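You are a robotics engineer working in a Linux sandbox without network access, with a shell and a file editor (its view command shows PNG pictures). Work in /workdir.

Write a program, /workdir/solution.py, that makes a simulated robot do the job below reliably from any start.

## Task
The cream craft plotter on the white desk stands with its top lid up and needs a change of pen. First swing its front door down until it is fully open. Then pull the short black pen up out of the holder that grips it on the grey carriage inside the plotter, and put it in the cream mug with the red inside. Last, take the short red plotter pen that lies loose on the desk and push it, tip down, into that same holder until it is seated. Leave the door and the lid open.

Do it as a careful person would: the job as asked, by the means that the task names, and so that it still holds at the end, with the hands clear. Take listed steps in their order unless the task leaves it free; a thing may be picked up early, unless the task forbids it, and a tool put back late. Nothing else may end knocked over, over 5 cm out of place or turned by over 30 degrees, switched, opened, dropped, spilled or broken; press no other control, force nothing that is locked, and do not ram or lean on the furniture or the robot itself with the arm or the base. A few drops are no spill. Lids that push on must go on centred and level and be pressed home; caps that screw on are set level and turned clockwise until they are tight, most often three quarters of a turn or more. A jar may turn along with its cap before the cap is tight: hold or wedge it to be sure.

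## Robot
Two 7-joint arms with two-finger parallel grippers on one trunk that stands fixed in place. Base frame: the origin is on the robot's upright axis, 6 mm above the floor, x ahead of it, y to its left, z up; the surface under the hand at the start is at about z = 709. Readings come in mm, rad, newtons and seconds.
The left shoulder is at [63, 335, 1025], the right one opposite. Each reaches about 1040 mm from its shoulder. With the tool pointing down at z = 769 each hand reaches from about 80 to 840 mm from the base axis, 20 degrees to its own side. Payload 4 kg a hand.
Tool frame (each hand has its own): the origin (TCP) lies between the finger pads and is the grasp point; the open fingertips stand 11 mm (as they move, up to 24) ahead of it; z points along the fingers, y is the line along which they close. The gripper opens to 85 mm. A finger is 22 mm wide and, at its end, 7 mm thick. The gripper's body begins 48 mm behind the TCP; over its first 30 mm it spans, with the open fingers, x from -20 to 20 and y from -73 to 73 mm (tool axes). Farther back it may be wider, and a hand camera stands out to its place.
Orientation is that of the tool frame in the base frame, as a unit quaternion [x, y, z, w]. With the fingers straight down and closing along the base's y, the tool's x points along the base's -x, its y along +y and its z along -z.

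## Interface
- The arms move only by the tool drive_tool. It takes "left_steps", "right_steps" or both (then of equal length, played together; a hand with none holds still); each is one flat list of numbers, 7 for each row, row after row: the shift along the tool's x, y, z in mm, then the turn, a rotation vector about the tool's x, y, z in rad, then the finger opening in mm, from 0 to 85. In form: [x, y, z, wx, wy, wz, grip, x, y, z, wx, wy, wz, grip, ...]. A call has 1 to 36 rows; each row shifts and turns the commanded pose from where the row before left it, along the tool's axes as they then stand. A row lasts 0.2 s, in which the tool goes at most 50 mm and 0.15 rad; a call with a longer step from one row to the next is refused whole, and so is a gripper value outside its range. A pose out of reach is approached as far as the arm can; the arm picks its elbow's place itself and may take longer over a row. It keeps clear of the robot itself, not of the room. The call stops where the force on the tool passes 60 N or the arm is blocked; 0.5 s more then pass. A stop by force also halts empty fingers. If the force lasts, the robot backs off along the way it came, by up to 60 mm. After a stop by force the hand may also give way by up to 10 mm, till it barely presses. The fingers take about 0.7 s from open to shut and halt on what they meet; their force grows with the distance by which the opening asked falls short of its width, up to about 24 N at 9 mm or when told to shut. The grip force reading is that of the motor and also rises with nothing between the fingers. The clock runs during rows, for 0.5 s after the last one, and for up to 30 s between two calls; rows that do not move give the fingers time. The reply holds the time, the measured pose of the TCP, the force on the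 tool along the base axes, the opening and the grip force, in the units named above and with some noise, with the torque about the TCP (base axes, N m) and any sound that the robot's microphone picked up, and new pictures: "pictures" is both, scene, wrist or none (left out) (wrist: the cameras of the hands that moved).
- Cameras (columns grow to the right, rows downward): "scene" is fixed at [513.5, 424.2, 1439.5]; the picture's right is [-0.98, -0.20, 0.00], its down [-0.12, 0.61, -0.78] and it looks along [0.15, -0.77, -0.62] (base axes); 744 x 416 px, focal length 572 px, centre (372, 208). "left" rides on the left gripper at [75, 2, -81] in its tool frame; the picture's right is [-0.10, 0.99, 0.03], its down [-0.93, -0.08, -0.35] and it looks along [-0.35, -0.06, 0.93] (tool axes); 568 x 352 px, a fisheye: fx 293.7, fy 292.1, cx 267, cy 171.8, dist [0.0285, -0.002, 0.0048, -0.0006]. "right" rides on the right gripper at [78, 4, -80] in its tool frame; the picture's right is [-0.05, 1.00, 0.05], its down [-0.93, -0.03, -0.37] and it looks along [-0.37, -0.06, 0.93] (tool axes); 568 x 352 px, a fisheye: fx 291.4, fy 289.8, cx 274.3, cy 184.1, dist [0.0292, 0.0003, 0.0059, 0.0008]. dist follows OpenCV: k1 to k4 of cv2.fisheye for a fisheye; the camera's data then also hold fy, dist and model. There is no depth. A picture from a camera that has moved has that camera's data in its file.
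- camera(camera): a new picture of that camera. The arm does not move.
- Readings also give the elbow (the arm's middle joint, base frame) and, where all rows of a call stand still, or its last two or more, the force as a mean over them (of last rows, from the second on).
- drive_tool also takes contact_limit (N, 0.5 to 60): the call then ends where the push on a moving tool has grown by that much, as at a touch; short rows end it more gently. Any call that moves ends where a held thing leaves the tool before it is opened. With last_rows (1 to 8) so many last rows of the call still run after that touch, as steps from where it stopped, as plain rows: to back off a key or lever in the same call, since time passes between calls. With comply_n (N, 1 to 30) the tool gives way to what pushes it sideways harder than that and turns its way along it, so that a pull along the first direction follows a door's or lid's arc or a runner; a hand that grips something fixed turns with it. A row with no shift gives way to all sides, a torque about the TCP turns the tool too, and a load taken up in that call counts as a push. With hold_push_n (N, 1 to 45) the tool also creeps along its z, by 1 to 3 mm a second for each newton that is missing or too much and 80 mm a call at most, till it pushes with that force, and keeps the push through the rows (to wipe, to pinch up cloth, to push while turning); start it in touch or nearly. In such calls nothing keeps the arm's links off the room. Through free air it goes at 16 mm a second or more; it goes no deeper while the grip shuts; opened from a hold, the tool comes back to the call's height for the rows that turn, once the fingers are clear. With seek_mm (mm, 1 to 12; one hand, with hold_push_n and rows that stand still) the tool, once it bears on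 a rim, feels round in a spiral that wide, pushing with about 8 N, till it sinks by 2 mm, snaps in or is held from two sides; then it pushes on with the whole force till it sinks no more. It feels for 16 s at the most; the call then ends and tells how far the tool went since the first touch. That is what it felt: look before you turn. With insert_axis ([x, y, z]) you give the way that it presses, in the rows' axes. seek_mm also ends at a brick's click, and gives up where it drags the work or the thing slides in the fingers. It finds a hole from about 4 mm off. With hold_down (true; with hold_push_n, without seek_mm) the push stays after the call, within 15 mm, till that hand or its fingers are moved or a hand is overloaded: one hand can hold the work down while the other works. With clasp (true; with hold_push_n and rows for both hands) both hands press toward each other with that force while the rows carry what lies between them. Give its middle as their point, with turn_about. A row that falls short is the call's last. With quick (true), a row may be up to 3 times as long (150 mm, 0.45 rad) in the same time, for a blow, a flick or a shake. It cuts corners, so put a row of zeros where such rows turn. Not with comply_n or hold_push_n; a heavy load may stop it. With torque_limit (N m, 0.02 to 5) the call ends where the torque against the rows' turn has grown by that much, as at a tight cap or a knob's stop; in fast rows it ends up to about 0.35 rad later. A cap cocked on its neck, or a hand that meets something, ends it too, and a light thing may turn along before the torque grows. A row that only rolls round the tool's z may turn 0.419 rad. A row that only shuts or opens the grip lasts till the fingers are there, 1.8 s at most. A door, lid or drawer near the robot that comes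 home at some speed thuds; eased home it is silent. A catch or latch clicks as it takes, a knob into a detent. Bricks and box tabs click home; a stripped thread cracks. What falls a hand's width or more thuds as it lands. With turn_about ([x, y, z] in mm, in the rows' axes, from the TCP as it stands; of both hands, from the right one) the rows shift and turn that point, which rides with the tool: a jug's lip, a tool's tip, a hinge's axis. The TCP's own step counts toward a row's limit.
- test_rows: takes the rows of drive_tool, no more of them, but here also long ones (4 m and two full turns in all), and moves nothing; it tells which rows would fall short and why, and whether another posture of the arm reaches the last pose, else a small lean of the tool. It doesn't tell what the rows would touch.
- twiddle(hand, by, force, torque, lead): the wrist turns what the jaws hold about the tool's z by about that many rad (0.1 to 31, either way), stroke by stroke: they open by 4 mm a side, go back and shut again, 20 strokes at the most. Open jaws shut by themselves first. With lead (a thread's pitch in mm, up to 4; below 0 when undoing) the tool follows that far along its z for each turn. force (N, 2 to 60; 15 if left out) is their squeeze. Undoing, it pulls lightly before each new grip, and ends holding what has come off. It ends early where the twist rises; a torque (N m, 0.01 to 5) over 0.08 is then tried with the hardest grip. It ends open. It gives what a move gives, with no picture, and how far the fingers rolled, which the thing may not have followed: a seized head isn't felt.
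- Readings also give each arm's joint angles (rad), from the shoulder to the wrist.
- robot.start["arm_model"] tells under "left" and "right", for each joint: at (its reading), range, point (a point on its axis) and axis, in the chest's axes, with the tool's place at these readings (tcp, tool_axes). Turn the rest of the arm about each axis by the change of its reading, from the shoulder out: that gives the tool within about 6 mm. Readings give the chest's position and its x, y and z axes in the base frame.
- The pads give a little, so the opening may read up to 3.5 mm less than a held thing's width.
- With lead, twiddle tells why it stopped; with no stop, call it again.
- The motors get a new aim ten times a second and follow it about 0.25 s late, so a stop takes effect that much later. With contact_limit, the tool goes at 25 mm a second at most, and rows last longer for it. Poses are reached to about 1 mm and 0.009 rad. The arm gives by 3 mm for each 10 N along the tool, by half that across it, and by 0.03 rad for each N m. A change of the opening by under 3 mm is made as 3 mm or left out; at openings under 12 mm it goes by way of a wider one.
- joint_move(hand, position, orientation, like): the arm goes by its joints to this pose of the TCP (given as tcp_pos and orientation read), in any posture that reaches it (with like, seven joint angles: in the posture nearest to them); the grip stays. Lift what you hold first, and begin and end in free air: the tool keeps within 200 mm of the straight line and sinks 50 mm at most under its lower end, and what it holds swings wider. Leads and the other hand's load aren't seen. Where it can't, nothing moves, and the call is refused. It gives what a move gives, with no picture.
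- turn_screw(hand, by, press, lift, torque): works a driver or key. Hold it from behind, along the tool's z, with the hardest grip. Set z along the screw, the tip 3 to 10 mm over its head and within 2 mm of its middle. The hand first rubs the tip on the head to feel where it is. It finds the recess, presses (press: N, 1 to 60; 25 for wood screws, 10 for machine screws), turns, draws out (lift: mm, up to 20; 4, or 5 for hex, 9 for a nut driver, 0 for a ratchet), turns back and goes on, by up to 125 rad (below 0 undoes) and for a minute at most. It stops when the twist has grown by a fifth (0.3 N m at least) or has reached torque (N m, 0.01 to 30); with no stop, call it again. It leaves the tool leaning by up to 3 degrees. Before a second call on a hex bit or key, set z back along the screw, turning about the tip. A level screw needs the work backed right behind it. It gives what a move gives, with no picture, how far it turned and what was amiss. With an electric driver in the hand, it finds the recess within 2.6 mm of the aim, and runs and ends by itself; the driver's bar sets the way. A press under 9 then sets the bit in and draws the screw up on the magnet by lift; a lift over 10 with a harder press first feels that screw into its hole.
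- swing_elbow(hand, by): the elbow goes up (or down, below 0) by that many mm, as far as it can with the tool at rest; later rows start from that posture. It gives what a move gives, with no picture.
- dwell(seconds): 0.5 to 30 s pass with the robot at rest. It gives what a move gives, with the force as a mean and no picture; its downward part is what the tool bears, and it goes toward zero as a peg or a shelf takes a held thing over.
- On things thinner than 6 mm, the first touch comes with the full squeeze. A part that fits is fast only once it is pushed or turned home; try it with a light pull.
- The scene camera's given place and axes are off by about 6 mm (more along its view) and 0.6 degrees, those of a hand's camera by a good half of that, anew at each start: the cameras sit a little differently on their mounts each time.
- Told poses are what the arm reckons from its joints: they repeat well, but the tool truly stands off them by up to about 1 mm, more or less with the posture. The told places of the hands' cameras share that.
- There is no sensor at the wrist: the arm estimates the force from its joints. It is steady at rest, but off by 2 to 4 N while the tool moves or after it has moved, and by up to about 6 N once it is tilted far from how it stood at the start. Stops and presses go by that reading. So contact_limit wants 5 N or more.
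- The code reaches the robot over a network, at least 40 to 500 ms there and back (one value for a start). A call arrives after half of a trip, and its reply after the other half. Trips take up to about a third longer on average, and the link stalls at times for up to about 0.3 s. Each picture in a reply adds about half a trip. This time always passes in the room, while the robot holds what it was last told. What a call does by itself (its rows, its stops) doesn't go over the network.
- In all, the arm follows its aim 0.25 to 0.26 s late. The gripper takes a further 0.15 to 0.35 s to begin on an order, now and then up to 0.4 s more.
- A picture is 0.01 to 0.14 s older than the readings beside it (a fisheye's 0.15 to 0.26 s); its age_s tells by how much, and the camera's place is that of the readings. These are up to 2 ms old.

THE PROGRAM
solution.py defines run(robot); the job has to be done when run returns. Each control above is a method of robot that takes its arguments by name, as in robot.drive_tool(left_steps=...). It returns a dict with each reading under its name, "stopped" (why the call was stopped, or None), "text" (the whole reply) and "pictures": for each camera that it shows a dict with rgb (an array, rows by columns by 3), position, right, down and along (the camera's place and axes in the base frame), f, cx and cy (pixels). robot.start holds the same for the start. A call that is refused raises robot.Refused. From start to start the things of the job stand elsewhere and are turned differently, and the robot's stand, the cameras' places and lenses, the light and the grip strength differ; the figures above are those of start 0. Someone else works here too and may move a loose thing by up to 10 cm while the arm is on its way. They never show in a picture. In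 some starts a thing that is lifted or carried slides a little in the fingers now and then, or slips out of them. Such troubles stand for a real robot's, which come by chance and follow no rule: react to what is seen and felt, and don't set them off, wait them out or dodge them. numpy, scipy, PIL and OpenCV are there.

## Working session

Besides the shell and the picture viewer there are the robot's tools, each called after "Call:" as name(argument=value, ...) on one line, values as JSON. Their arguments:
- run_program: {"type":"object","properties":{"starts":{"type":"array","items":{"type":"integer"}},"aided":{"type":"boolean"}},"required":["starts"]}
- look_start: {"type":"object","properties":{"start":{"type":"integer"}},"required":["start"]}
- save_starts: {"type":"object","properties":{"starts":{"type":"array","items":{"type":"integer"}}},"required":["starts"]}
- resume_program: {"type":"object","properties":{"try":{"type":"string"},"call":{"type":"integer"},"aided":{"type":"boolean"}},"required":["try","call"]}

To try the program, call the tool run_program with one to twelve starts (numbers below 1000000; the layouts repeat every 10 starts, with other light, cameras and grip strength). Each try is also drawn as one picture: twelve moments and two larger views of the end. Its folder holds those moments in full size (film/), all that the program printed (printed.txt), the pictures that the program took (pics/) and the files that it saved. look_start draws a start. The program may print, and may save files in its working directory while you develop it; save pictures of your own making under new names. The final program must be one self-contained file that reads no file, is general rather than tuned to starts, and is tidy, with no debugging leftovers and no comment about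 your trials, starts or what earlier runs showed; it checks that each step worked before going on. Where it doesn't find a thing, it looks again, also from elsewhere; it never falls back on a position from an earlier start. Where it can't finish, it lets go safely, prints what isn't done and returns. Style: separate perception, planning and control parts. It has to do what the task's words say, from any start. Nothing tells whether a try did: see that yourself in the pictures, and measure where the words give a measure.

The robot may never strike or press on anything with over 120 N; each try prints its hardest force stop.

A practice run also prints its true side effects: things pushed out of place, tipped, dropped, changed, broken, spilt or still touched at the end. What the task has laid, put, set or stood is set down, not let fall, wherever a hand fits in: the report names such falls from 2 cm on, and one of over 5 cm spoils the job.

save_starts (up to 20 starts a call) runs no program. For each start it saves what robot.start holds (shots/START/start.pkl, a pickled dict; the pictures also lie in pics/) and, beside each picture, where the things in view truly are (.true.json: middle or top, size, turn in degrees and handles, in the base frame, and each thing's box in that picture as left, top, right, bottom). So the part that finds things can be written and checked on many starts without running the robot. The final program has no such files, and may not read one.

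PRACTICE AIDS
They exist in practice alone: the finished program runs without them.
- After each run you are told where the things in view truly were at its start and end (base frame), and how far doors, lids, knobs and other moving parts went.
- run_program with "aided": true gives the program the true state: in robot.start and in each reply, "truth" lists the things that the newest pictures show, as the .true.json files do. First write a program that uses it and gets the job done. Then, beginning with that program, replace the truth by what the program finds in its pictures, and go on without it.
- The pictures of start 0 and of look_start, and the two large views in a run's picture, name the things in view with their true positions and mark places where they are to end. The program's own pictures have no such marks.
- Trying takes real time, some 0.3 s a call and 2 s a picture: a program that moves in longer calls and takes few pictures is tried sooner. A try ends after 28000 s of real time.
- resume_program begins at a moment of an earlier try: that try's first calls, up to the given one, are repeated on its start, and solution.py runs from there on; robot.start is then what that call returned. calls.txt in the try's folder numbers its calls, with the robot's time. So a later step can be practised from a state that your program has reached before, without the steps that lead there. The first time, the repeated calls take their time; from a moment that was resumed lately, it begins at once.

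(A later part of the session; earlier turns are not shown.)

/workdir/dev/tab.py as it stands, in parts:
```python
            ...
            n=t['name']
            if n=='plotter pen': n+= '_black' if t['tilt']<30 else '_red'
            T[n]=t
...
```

View /workdir/dev/all_scene.png

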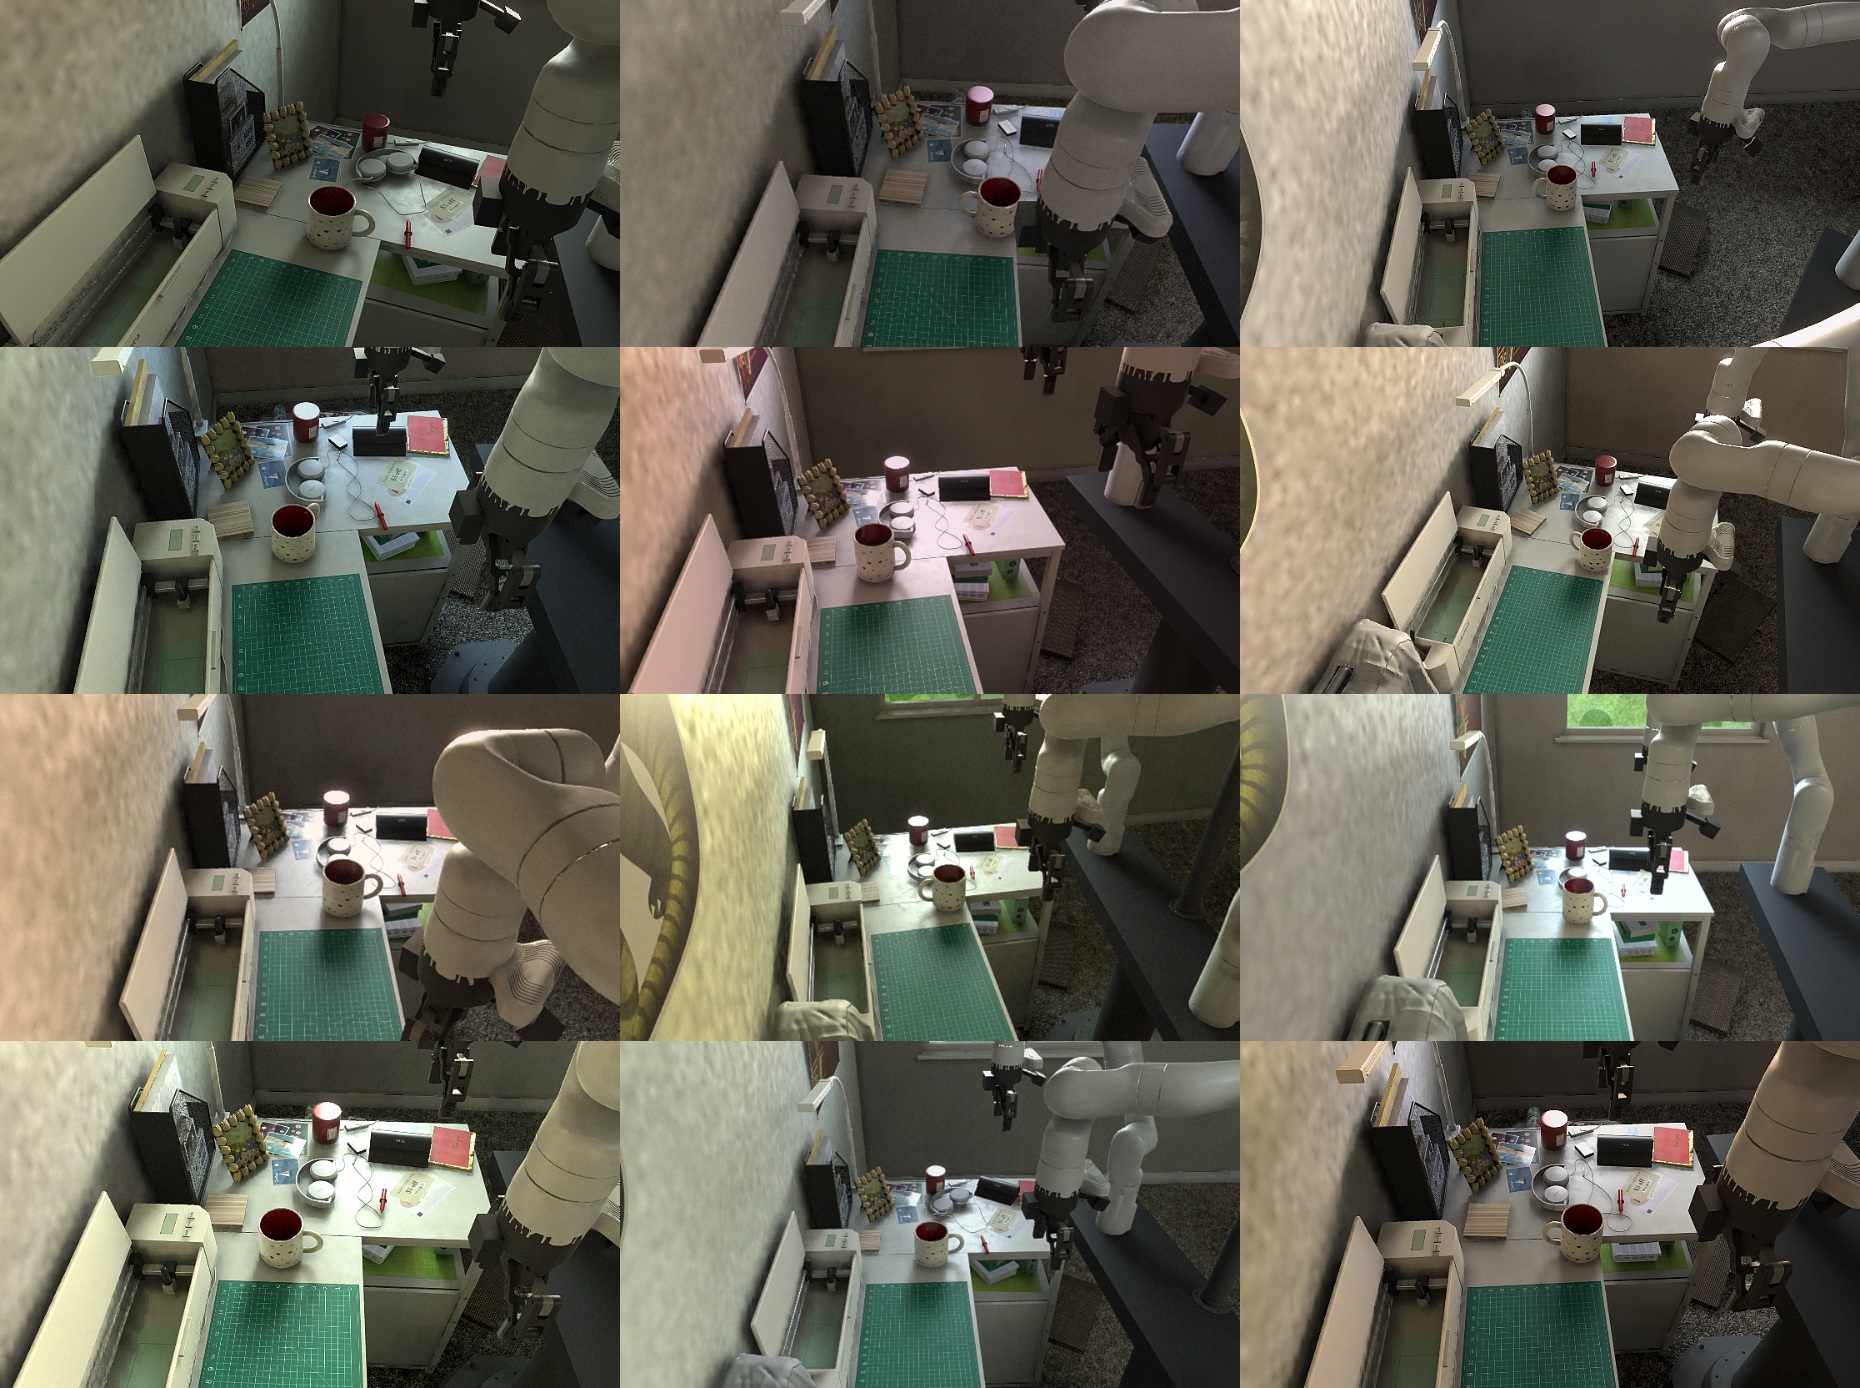

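View /workdir/dev/all_right.png

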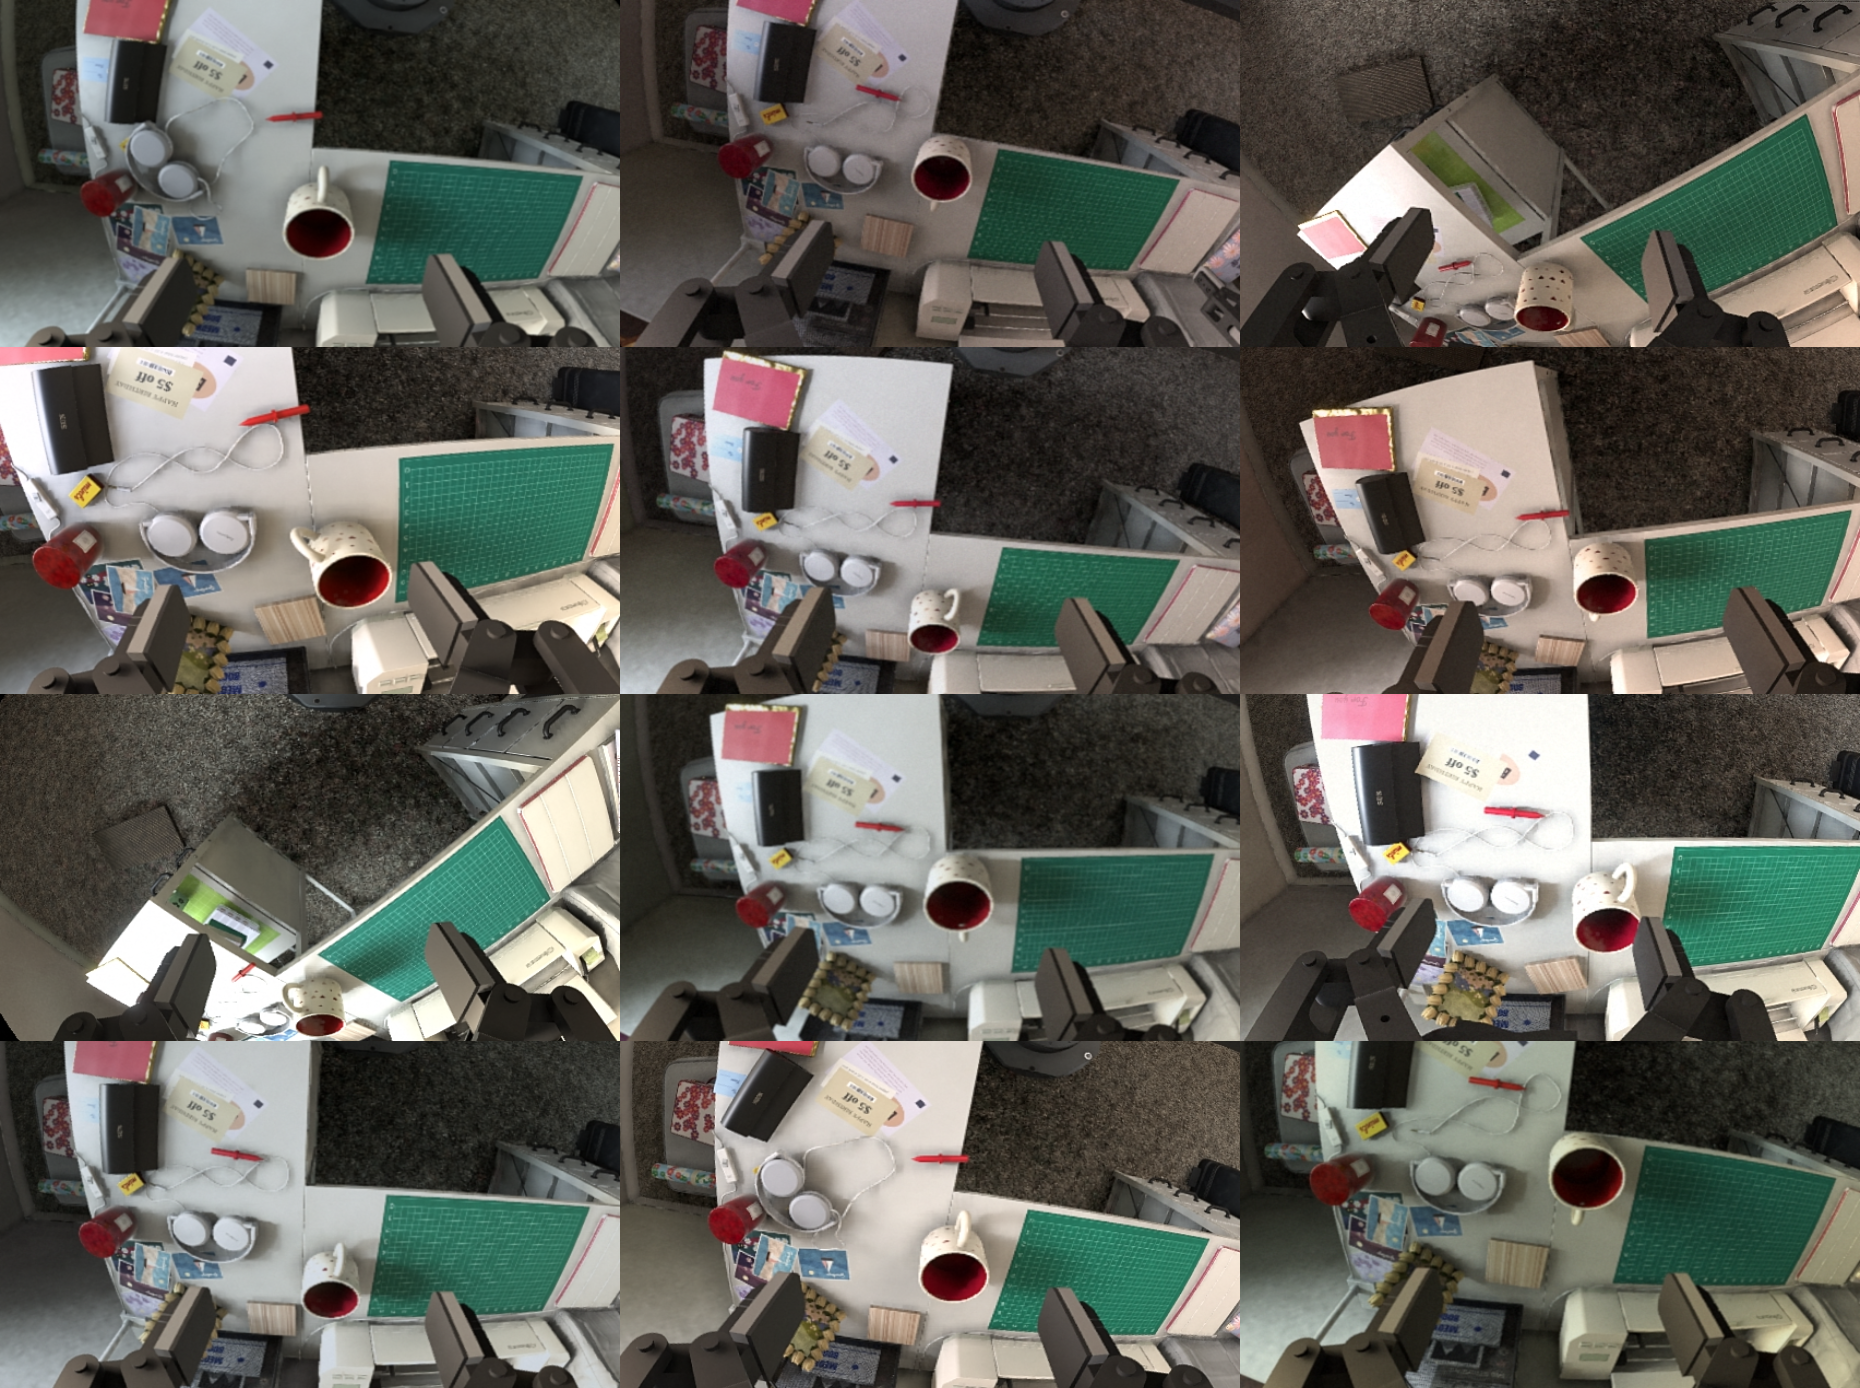

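```bash
cd /workdir && cat > dev/grip.py <<'E'
import pickle,numpy as np,cv2
from scipy.spatial.transform import Rotation as R
out=[]
for s in (3,4,9):
    st=pickle.load(open(f'shots/{s}/start.pkl','rb'))
    p=st['pictures']['scene']; k=3
    im=cv2.resize((255*(p['rgb'][:,:,::-1]/255.)**0.55).astype(np.uint8),None,fx=k,fy=k,interpolation=cv2.INTER_CUBIC)
    def pr(X):
        d=X-p['position']; z=d@p['along']; return (int(k*(p['cx']+p['f']*(d@p['right'])/z)),int(k*(p['cy']+p['f']*(d@p['down'])/z)))
    T=np.array(st['left_tcp_pos']);Rm=R.from_quat(st['left_orientation']).as_matrix()
    for z in range(0,-301,-50):
        for x in (-100,-50,0,50,100):
            cv2.circle(im,pr(T+Rm@[x,0,z]),2,(0,255,255),-1)
    c=pr(T+Rm@[0,0,-120])
    im=cv2.copyMakeBorder(im,400,400,400,400,cv2.BORDER_CONSTANT)
    out.append(im[c[1]+400-330:c[1]+400+330,c[0]+400-270:c[0]+400+270])
cv2.imwrite('dev/o.png',np.hstack(out))
E
python3 dev/grip.py
```

```text
(no output)
```

View /workdir/dev/o.png

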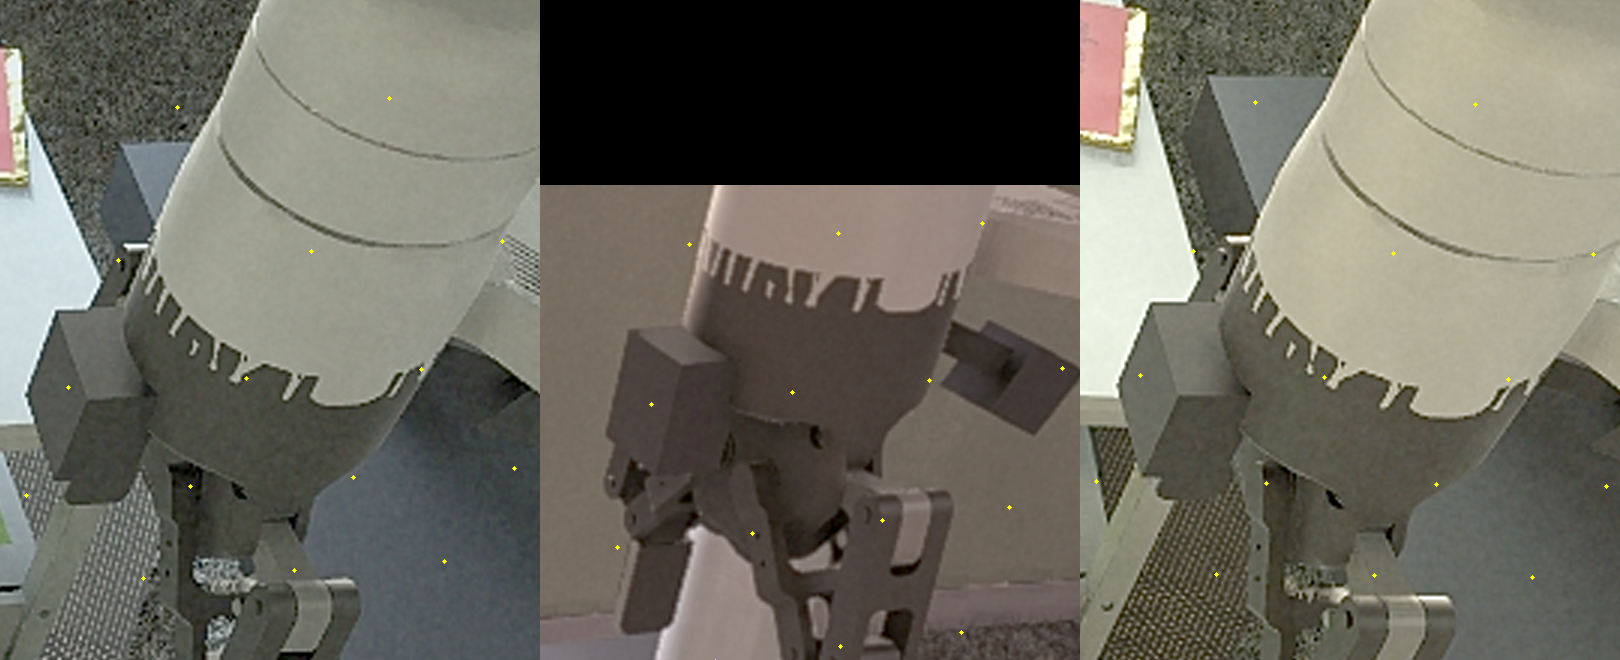

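```bash
cd /workdir && cat > dev/lib0.py <<'E'
import numpy as np, cv2, pickle, json
from scipy.spatial.transform import Rotation as Rot
from scipy.optimize import least_squares
np.set_printoptions(precision=2, suppress=True, linewidth=160)
UP = np.array([0., 0., 1.])
def unit(v):
    v = np.asarray(v, float); return v / np.linalg.norm(v)
def frame(z, x):
    z = unit(z); x = unit(np.asarray(x, float) - z * (z @ x)); return np.column_stack([x, np.cross(z, x), z])
def aim(yaw, dip, roll=0):
    yaw, dip = np.radians([yaw, dip]); h = np.array([np.cos(yaw), np.sin(yaw), 0])
    return frame(h*np.cos(dip) - UP*np.sin(dip), h*np.sin(dip) + UP*np.cos(dip)) @ Rot.from_rotvec([0,0,np.radians(roll)]).as_matrix()
class Rig:
    def __init__(s, robot):
        s.robot = robot; s.last = robot.start; s.n = 0; s.T = {}
        s.grip = {h: min(85., s.last[h+'_opening']) for h in ('left','right') if h+'_opening' in s.last}
        s.state = dict(robot.start); s.note(robot.start)
    def note(s, r):
        s.last = r; s.state.update(r)
        for t in r.get('truth', []) or []:
            n = t['name']
            if n == 'plotter pen': n += '_up' if t['tilt'] < 30 else '_flat'
            s.T[n] = t
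        return r
    def pose(s, h):
        return np.array(s.state[h+'_tcp_pos'], float), Rot.from_quat(s.state[h+'_orientation']).as_matrix()
    def rows(s, h, way, grip, step=40, turn=0.12):
        p, R = s.pose(h); out = []
        for q, Q in way:
            q = p if q is None else np.asarray(q, float); Q = R if Q is None else Q
            w = Rot.from_matrix(R.T @ Q).as_rotvec()
            n = max(1, int(np.ceil(max(np.linalg.norm(q-p)/step, np.linalg.norm(w)/turn))))
            for i in range(n):
                Ri = R @ Rot.from_rotvec(w*i/n).as_matrix()
                out.append([*(Ri.T @ (q-p)/n), *(w/n), grip])
            p, R = q, Q
        return out
    def path(s, h, way, grip=None, step=40, turn=0.12, still=0, **kw):
        if grip is not None: s.grip[h] = grip
        rows = s.rows(h, way, s.grip[h], step, turn) + [[0]*6+[s.grip[h]]]*still
        for i in range(0, len(rows), 36):
            r = s.note(s.robot.drive_tool(**{h+'_steps': [float(v) for row in rows[i:i+36] for v in row]}, **kw))
            if r['stopped']: break
        s.show(h, way[-1][0]); return r
    def move(s, h, p=None, R=None, **kw): return s.path(h, [(p, R)], **kw)
    def jaws(s, h, g, still=2):
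        s.grip[h] = g
        r = s.note(s.robot.drive_tool(**{h+'_steps': ([0.]*6+[float(g)])*(1+still)})); s.show(h); return r
    def jump(s, h, p, R, like=None):
        kw = {} if like is None else {'like': [float(v) for v in like]}
        r = s.note(s.robot.joint_move(hand=h, position=[float(v) for v in p], orientation=[float(v) for v in Rot.from_matrix(R).as_quat()], **kw)); s.show(h, p); return r
    def show(s, h, want=None):
        r = s.state; p, _ = s.pose(h)
        print(f"t={r['time_s']:.1f} {h[0]} p={p} err={None if want is None else p-want} F={np.array(r[h+'_contact_force'])} M={np.array(r[h+'_ft_torque'])} open={r[h+'_opening']} gf={r[h+'_grip_force']} stop={r['stopped']}", *[l for l in r['text'].split('\n') if l.split(':')[0].replace('left_','').replace('right_','') not in ('time_s','tcp_pos','orientation','contact_force','ft_torque','opening','grip_force','joint angles','elbow','chest position','chest axes')])
    def snap(s, cam, tag):
        r = s.note(s.robot.camera(camera=cam)); pic = r['pictures'][cam]
        pickle.dump({'pic': pic, 'state': {k: v for k, v in s.state.items() if k != 'pictures'}, 'cam': cam, 'T': s.T}, open(f'v{s.n:02d}_{tag}.pkl', 'wb')); s.n += 1
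        return pic
E
cat dev/lib0.py > solution.py; cat >> solution.py <<'E'
def run(robot):
    g = Rig(robot); D = g.T['plotter front door']
    a = -unit(D['axis']); n = np.cross(a, UP); yaw = np.degrees(np.arctan2(n[1], n[0]))
    H = np.array(D['handles'][0]); pen = np.array(g.T['plotter pen_up']['centre'])
    print(yaw, n)
    r = g.jump('left', H - 250*n + 150*UP, aim(yaw, 15)); print(r['text']); print(r.keys())
    g.snap('left', 'far'); print(g.last.keys()); print(g.last['text'])
    g.move('left', H - 100*n + 30*UP, aim(yaw, 15)); g.snap('left', 'door')
    g.move('left', H - 40*n + 40*UP, aim(yaw, 35)); g.snap('left', 'door2'); g.snap('scene','sc')
    g.move('left', pen - 110*n + 75*UP + 40*a, aim(yaw-15, 25)); g.snap('left', 'pen'); print(g.state['left_joint angles'])
    red = np.array(g.T['plotter pen_flat']['centre'])
    p, R = g.pose('right')
    g.move('right', red + [-30,0,50], R); g.snap('right', 'red')
E
```

```text
(no output)
```

Call:
run_program(starts=[3], aided=true)

```text
start 3: the program ran to its end; ended at 23 s after 11 calls; force stops 0; side effects: none; picture: runs/003_start3/film.png
truly, at the start (base frame, mm): plotter front door middle [796.0, 108.0, 790.0], turned to 0.0 degrees (shut 0.0, open 88.0); plotter pen middle [863.0, -20.0, 792.0], turned -88.0 degrees; heart mug middle [635.0, -191.0, 768.0], turned -132.0 degrees; plotter pen middle [445.0, -248.0, 730.0], turned 8.0 degrees; pen holder top [863.0, -20.0, 751.0], turned -88.0 degrees; headphone cord middle [501.0, -364.0, 724.0]; headphones middle [614.0, -362.0, 735.0], turned -92.0 degrees; store flyer middle [354.0, -357.0, 722.0], its own corners [[369.0, -276.0, 722.0], [277.0, -387.0, 722.0], [340.0, -439.0, 722.0], [431.0, -327.0, 722.0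]], 100% lying open; birthday coupon middle [382.0, -386.0, 723.0], its own corners [[381.0, -322.0, 722.0], [326.0, -415.0, 723.0], [384.0, -449.0, 722.0], [439.0, -356.0, 722.0]], 100% lying open; receipt middle [359.0, -385.0, 723.0], its own corners [[357.0, -328.0, 723.0], [313.0, -419.0, 722.0], [362.0, -442.0, 722.0], [405.0, -351.0, 722.0]], 100% lying open; headphone jack plug middle [521.0, -458.0, 725.0], turned -108.0 degrees; glasses case flap middle [411.0, -500.0, 761.0], turned to -0.0 degrees (shut 0.0, open 140.0); candle lid middle [602.0, -545.0, 799.0], turned -150.0 degrees; glasses case middle [412.0, -493.0, 742.0], turned -94.0 degrees; mint box middle [518.0, -508.0, 728.0], turned -56.0 degrees; sea postcard middle [692.0, -404.0, 722.0], turned -80.0 degrees
truly, at the end (base frame, mm): plotter front door middle [796.0, 108.0, 790.0], turned to 0.0 degrees (shut 0.0, open 88.0); plotter pen middle [863.0, -20.0, 792.0], turned -88.0 degrees; heart mug middle [635.0, -191.0, 768.0], turned -132.0 degrees; plotter pen middle [445.0, -248.0, 730.0], turned 8.0 degrees; pen holder top [863.0, -20.0, 751.0], turned -88.0 degrees; plotter power key middle [833.0, -88.0, 853.0], slid to -0.0 (shut 0.0, open 2.0); store flyer middle [354.0, -357.0, 722.0], its own corners [[369.0, -276.0, 722.0], [277.0, -387.0, 722.0], [340.0, -439.0, 722.0], [431.0, -327.0, 722.0]], 100% lying open; plotter slider middle [864.0, -43.0, 794.0], slid to 0.0 (shut -34.0, open 34.0); plotter pen holder middle [863.0, -20.0, 777.0], slid to -0.0 (shut 0.0, open 9.0); plotter heart key middle [834.0, -111.0, 853.0], slid to -0.0 (shut 0.0, open 2.0); birthday coupon middle [382.0, -386.0, 723.0], its own corners [[381.0, -322.0, 722.0], [326.0, -415.0, 723.0], [384.0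, -449.0, 722.0], [439.0, -356.0, 722.0]], 100% lying open; headphone cord middle [501.0, -364.0, 724.0]; receipt middle [359.0, -385.0, 723.0], its own corners [[357.0, -328.0, 723.0], [313.0, -419.0, 722.0], [362.0, -442.0, 722.0], [405.0, -351.0, 722.0]], 100% lying open; craft plotter middle [868.0, 100.0, 787.0], turned -88.0 degrees; plotter star key middle [835.0, -133.0, 853.0], slid to -0.0 (shut 0.0, open 2.0); plotter carriage middle [900.0, -43.0, 797.0], slid to 0.0 (shut 0.0, open 279.0)
truly, parts that move: plotter front door turns from 0 (shut) to 88 (open) degrees: 0 at the start, 0 to 0 on the way, 0 at the end; glasses case flap turns from 0 (shut) to 140 (open) degrees: -0 at the start, -0 to -0 on the way, -0 at the end; plotter power key slides from 0 (shut) to 2 (open) mm: -0 at the start, -0 to -0 on the way, -0 at the end; plotter heart key slides from 0 (shut) to 2 (open) mm: -0 at the start, -0 to -0 on the way, -0 at the end; plotter pen holder slides from 0 (shut) to 9 (open) mm: -0 at the start, -0 to -0 on the way, -0 at the end; plotter slider slides from -34 (shut) to 34 (open) mm: 0 at the start, 0 to 0 on the way, 0 at the end; plotter lid turns from 0 (shut) to 92 (open) degrees: 92 at the start, 92 to 92 on the way, 92 at the end; plotter carriage slides from 0 (shut) to 279 (open) mm: 0 at the start, 0 to 0 on the way, 0 at the end
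2.2906100426385296 [ 1.    0.04 -0.  ]
t=15.7 l p=[536.5  97.3 985.1] err=[0.3  0.29 0.1 ] F=[ 1.9 -2.1  0.7] M=[-0.04  0.32  0.44] open=85.2 gf=0.0 stop=None
time_s: 15.7
left_tcp_pos: [536.5, 97.3, 985.1]
left_orientation: [0.792, 0.015, 0.61, -0.014]
left_contact_force: [1.9, -2.1, 0.7]
left_ft_torque: [-0.04, 0.32, 0.44]
left_opening: 85.2
left_grip_force: 0.0
left_joint angles: [0.365, 0.794, -0.819, 2.311, 2.119, 1.677, -2.676]
left_elbow: [339.9, 231.0, 1323.0]
right_tcp_pos: [485.6, -244.2, 1028.4]
right_orientation: [0.0, 1.0, 0.0, 0.0]
right_contact_force: [0.1, 1.1, 0.7]
right_ft_torque: [-0.14, 0.06, 0.01]
right_opening: 85.2
right_grip_force: 0.0
right_joint angles: [-0.363, 0.442, -0.845, 1.51, 0.335, 1.342, 2.632]
right_elbow: [220.8, -399.1, 1407.0]
chest position: [0.1, 0.1, 1024.6]
chest axes: [[1.0, 0.0, 0.0], [0.0, 1.0, 0.0], [0.0, 0.0, 1.0]]
dict_keys(['stopped', 'text', 'time_s', 'left_tcp_pos', 'left_orientation', 'left_contact_force', 'left_ft_torque', 'left_opening', 'left_grip_force', 'left_joint angles', 'left_elbow', 'right_tcp_pos', 'right_orientation', 'right_contact_force', 'right_ft_torque', 'right_opening', 'right_grip_force', 'right_joint angles', 'right_elbow', 'chest position', 'chest axes', 'truth', 'pictures'])
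dict_keys(['stopped', 'text', 'taken', 'truth', 'pictures'])
taken
t=17.7 l p=[684.9 102.  864.6] err=[-1.18 -1.   -0.4 ] F=[ 1.6 -2.5  0.9] M=[-0.08  0.29  0.68] open=85.2 gf=0.1 stop=None left joints allow a turn about the tool's z of: [6.283, -1.222]
t=19.2 l p=[747.  105.2 875.3] err=[ 0.97 -0.2   0.3 ] F=[ 0.4 -0.9  0.7] M=[-0.04  0.44  0.27] open=85.2 gf=0.1 stop=None left joints allow a turn about the tool's z of: [6.283, -2.094]
t=20.8 l p=[751.1  15.7 866.7] err=[-0.39  0.13 -0.3 ] F=[ 1.5 -2.7  1.3] M=[0.02 0.36 0.48] open=85.2 gf=0.0 stop=None left joints allow a turn about the tool's z of: [6.283, -2.094]
[0.093, 1.119, -0.768, 1.689, 2.56, 0.981, -2.232]
t=22.9 r p=[ 414.1 -247.8  779.6] err=[-0.9  0.2 -0.4] F=[0.4 0.5 1. ] M=[-0.07  0.26 -0.01] open=85.2 gf=0.0 stop=None right joints allow a turn about the tool's z of: [6.283, -1.222]
```

```bash
cd /workdir && ls runs/003_start3 runs/003_start3/*/; cat runs/003_start3/calls.txt; cat > dev/mont.py <<'E'
import sys,cv2,numpy as np,pickle
# mont.py cols scale files...
cols=int(sys.argv[1]); k=float(sys.argv[2]); ims=[]
for f in sys.argv[3:]:
    crop=None
    if ':' in f: f,crop=f.split(':'); crop=[int(v) for v in crop.split(',')]
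    im=pickle.load(open(f,'rb'))['pic']['rgb'][:,:,::-1] if f.endswith('pkl') else cv2.imread(f)
    if crop: im=im[crop[1]:crop[3],crop[0]:crop[2]]
    im=(255*(im/255.)**0.75).astype(np.uint8)
    ims.append(cv2.resize(im,None,fx=k,fy=k,interpolation=cv2.INTER_CUBIC if k>1 else cv2.INTER_AREA))
h=max(i.shape[0] for i in ims); w=max(i.shape[1] for i in ims)
ims=[cv2.copyMakeBorder(i,0,h-i.shape[0],0,w-i.shape[1],cv2.BORDER_CONSTANT) for i in ims]
while len(ims)%cols: ims.append(ims[0]*0)
cv2.imwrite('/workdir/dev/o.png',np.vstack([np.hstack(ims[i:i+cols]) for i in range(0,len(ims),cols)]))
E
python3 dev/mont.py 2 1.5 $(find runs/003_start3 -name 'v0[0124]*.pkl' | sort)
```

```text
runs/003_start3:
calls.txt
film
film.png
pics
printed.txt
solution.py
v00_far.pkl
v01_door.pkl
v02_door2.pkl
v03_sc.pkl
v04_pen.pkl
v05_red.pkl

runs/003_start3/film/:
00_0s.png
01_0s.png
02_16s.png
03_16s.png
04_16s.png
05_16s.png
06_19s.png
07_19s.png
08_19s.png
09_19s.png
10_23s.png
11_23s.png

runs/003_start3/pics/:
000_left.json
000_left.png
000_right.json
000_right.png
000_scene.json
000_scene.png
003_left.json
003_left.png
005_left.json
005_left.png
007_left.json
007_left.png
008_scene.json
008_scene.png
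010_left.json
010_left.png
012_right.json
012_right.png
1 15.7 s joint_move
2 15.8 s camera
3 17.7 s drive_tool
4 17.8 s camera
5 19.2 s drive_tool
6 19.3 s camera
7 19.5 s camera
8 20.8 s drive_tool
9 20.9 s camera
10 22.9 s drive_tool
11 23.0 s camera
```

View /workdir/dev/o.png

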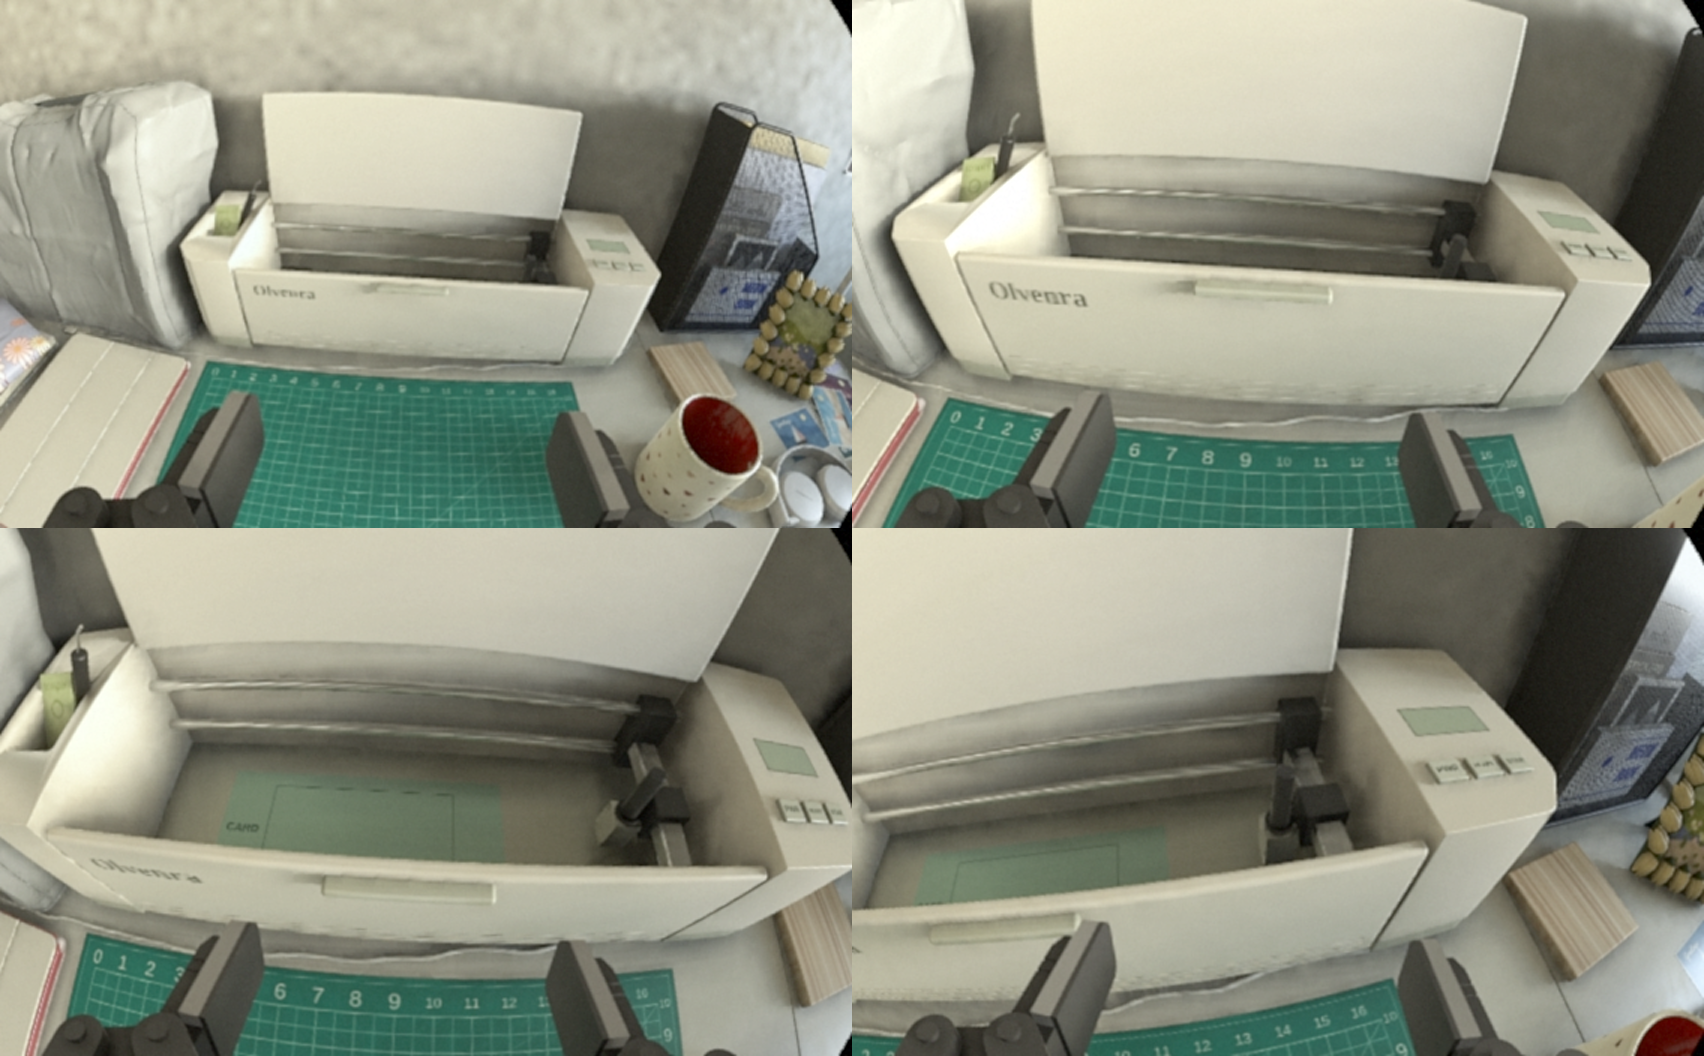

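```bash
cd /workdir && cat dev/lib0.py > solution.py; cat >> solution.py <<'E'
def run(robot):
    g = Rig(robot); D = g.T['plotter front door']
    a = -unit(D['axis']); n = np.cross(a, UP); yaw = np.degrees(np.arctan2(n[1], n[0]))
    H = np.array(D['handles'][0]); pen = np.array(g.T['plotter pen_up']['centre']); P = np.array(D['pivot'])
    top = 2*(D['centre'][2]-P[2])
    p, R = g.pose('left')
    g.path('left', [(p, R @ Rot.from_rotvec([0,0,w]).as_matrix()) for w in (-1.5,-3.1)], turn=0.3)
    print(g.state['left_joint angles'])
    R = aim(yaw, 60); corner = R @ [-11, 0, 24]
    g.path('left', [(P + 30*n + (top+40)*UP - corner, R)], grip=0)
    print(g.state['left_joint angles'])
    g.move('left', P + 30*n + (top-20)*UP - corner, R, contact_limit=10)
    g.snap('left', 'hook'); g.snap('scene', 'hook')
    for deg in range(0, 101, 10):
        t = np.radians(deg); u = UP*np.cos(t) - n*np.sin(t); w = n*np.cos(t) + UP*np.sin(t)
        r = g.move('left', P + (top-20)*u + 6*w - corner, R, contact_limit=20, still=2)
        g.note(robot.camera(camera='scene')); print(deg, g.T['plotter front door']['now'])
        if r['stopped']: break
    g.snap('left', 'down')
    p, R = g.pose('left')
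    g.move('left', p + 80*UP, R, grip=85)
    g.move('left', pen - 110*n + 45*UP + 20*a, aim(yaw-10, 25)); g.snap('left', 'pen'); print(g.state['left_joint angles'])
    g.move('left', pen - 45*n + 20*UP + 25*a, aim(yaw-15, 15), grip=40); g.snap('left', 'pen2'); print(g.state['left_joint angles'])
    g.move('left', pen - 45*n + 30*UP + 60*a, aim(yaw-50, 25), grip=40); g.snap('left', 'pen3'); print(g.state['left_joint angles'])
    for k, v in g.T.items():
        if 'plotter' in k or 'holder' in k: print(v)
E
```

```text
(no output)
```

Call:
run_program(starts=[3], aided=true)

```text
start 3: the program ran to its end; ended at 38 s after 35 calls; force stops 0; side effects: none; picture: runs/004_start3/film.png
truly, at the start (base frame, mm): plotter front door middle [796.0, 108.0, 790.0], turned to 0.0 degrees (shut 0.0, open 88.0); plotter pen middle [863.0, -20.0, 792.0], turned -88.0 degrees; heart mug middle [635.0, -191.0, 768.0], turned -132.0 degrees; plotter pen middle [445.0, -248.0, 730.0], turned 8.0 degrees; pen holder top [863.0, -20.0, 751.0], turned -88.0 degrees; headphone cord middle [501.0, -364.0, 724.0]; headphones middle [614.0, -362.0, 735.0], turned -92.0 degrees; store flyer middle [354.0, -357.0, 722.0], its own corners [[369.0, -276.0, 722.0], [277.0, -387.0, 722.0], [340.0, -439.0, 722.0], [431.0, -327.0, 722.0]], 100% lying open; birthday coupon middle [382.0, -386.0, 723.0], its own corners [[381.0, -322.0, 722.0], [326.0, -415.0, 723.0], [384.0, -449.0, 722.0], [439.0, -356.0, 722.0]], 100% lying open; receipt middle [359.0, -385.0, 723.0], its own corners [[357.0, -328.0, 723.0], [313.0, -419.0, 722.0], [362.0, -442.0, 722.0], [405.0, -351.0, 722.0]], 100% lying open; headphone jack plug middle [521.0, -458.0, 725.0], turned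 -108.0 degrees; glasses case flap middle [411.0, -500.0, 761.0], turned to -0.0 degrees (shut 0.0, open 140.0); candle lid middle [602.0, -545.0, 799.0], turned -150.0 degrees; glasses case middle [412.0, -493.0, 742.0], turned -94.0 degrees; mint box middle [518.0, -508.0, 728.0], turned -56.0 degrees; sea postcard middle [692.0, -404.0, 722.0], turned -80.0 degrees
truly, at the end (base frame, mm): plotter front door middle [747.0, 106.0, 743.0], turned to 88.0 degrees (shut 0.0, open 88.0); plotter pen middle [863.0, -20.0, 792.0], turned -88.0 degrees; heart mug middle [635.0, -191.0, 768.0], turned -132.0 degrees; plotter pen middle [445.0, -248.0, 730.0], turned 8.0 degrees; pen holder top [863.0, -20.0, 751.0], turned -88.0 degrees; craft plotter middle [868.0, 100.0, 787.0], turned -88.0 degrees; plotter pen holder middle [863.0, -20.0, 777.0], slid to -0.0 (shut 0.0, open 9.0); plotter slider middle [864.0, -43.0, 794.0], slid to -0.0 (shut -34.0, open 34.0); plotter carriage middle [901.0, -43.0, 797.0], slid to 0.0 (shut 0.0, open 279.0); plotter power key middle [833.0, -89.0, 853.0], slid to -0.0 (shut 0.0, open 2.0); plotter heart key middle [834.0, -111.0, 853.0], slid to -0.0 (shut 0.0, open 2.0); plotter lid middle [928.0, 114.0, 915.0], turned to 92.0 degrees (shut 0.0, open 92.0); plotter star key middle [835.0, -133.0, 853.0], slid to -0.0 (shut 0.0, open 2.0); grid craft mat middle [637.0, 120.0, 723.0], turned -87.0 degrees; weeding pick middle [873.0, 309.0, 846.0], turned -103.0 degrees; vinyl scraper card middle [855.0, 328.0, 830.0], turned -94.0 degrees
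truly, parts that move: plotter front door turns from 0 (shut) to 88 (open) degrees: 0 at the start, 0 to 88 on the way, 88 at the end; glasses case flap turns from 0 (shut) to 140 (open) degrees: -0 at the start, -0 to -0 on the way, -0 at the end; plotter lid turns from 0 (shut) to 92 (open) degrees: 92 at the start, 92 to 92 on the way, 92 at the end; plotter pen holder slides from 0 (shut) to 9 (open) mm: -0 at the start, -0 to -0 on the way, -0 at the end; plotter slider slides from -34 (shut) to 34 (open) mm: 0 at the start, 0 to 0 on the way, -0 at the end; plotter carriage slides from 0 (shut) to 279 (open) mm: 0 at the start, 0 to 0 on the way, 0 at the end; plotter power key slides from 0 (shut) to 2 (open) mm: -0 at the start, -0 to -0 on the way, -0 at the end; plotter heart key slides from 0 (shut) to 2 (open) mm: -0 at the start, -0 to -0 on the way, -0 at the end
low a turn about the tool's z of: [6.109, -5.236]
[0.609, 1.025, -0.012, 1.621, -0.693, -0.723, 0.351]
t=35.8 l p=[817.3   3.5 812.7] err=[0.26 0.32 0.7 ] F=[ 1.  -2.4 -0.1] M=[-0.11  0.17  0.6 ] open=40.5 gf=0.0 stop=None left joints allow a turn about the tool's z of: [5.76, -5.061]
[0.499, 1.208, -0.019, 1.471, -0.37, -0.876, 0.187]
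t=38.2 l p=[815.9  38.3 822.1] err=[0.26 0.15 0.1 ] F=[ 2.7 -2.7  1.8] M=[0.17 0.34 0.21] open=40.5 gf=0.0 stop=None left joints allow a turn about the tool's z of: [5.411, -6.283]
[-0.271, 1.354, -0.887, 1.328, 1.035, -0.145, 0.084]
{'name': 'plotter front door', 'centre': [747.0, 106.0, 743.0], 'handles': [[702.0, 103.0, 735.0]], 'moves': 'turns', 'axis': [0.04, -1.0, 0.0], 'pivot': [796.0, 102.0, 741.0], 'now': 88.0, 'shut_open': [0.0, 88.0]}
{'name': 'plotter pen', 'centre': [863.0, -20.0, 792.0], 'size': [17.0, 17.0, 83.0], 'yaw': -88.0, 'tilt': 0, 'foot_top_z': [751.0, 833.0]}
{'name': 'plotter pen', 'centre': [445.0, -248.0, 730.0], 'size': [17.0, 17.0, 83.0], 'yaw': 8.0, 'tilt': 95, 'foot_top_z': [715.0, 744.0]}
{'name': 'pen holder', 'top': [863.0, -20.0, 751.0], 'size': [12.0, 12.0], 'yaw': -88.0}
{'name': 'plotter lid', 'centre': [928.0, 114.0, 915.0], 'handles': [[937.0, -36.0, 980.0]], 'moves': 'turns', 'axis': [-0.04, 1.0, 0.0], 'pivot': [927.0, 108.0, 849.0], 'now': 92.0, 'shut_open': [0.0, 92.0]}
{'name': 'craft plotter', 'centre': [868.0, 100.0, 787.0], 'size': [517.0, 152.0, 131.0], 'yaw': -88.0, 'tilt': 0, 'foot_top_z': [722.0, 852.0]}
{'name': 'plotter pen holder', 'centre': [863.0, -20.0, 777.0], 'moves': 'slides', 'axis': [0.0, 0.0, -1.0], 'now': -0.0, 'shut_open': [0.0, 9.0]}
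{'name': 'plotter slider', 'centre': [864.0, -43.0, 794.0], 'moves': 'slides', 'axis': [1.0, 0.04, 0.0], 'now': -0.0, 'shut_open': [-34.0, 34.0]}
{'name': 'plotter carriage', 'centre': [901.0, -43.0, 797.0], 'moves': 'slides', 'axis': [-0.04, 1.0, 0.0], 'now': 0.0, 'shut_open': [0.0, 279.0]}
{'name': 'plotter power key', 'centre': [833.0, -89.0, 853.0], 'handles': [[833.0, -89.0, 855.0]], 'moves': 'slides', 'axis': [0.0, 0.0, -1.0], 'now': -0.0, 'shut_open': [0.0, 2.0]}
{'name': 'plotter heart key', 'centre': [834.0, -111.0, 853.0], 'handles': [[834.0, -111.0, 855.0]], 'moves': 'slides', 'axis': [0.0, 0.0, -1.0], 'now': -0.0, 'shut_open': [0.0, 2.0]}
{'name': 'plotter star key', 'centre': [835.0, -133.0, 853.0], 'handles': [[835.0, -133.0, 855.0]], 'moves': 'slides', 'axis': [0.0, 0.0, -1.0], 'now': -0.0, 'shut_open': [0.0, 2.0]}
```

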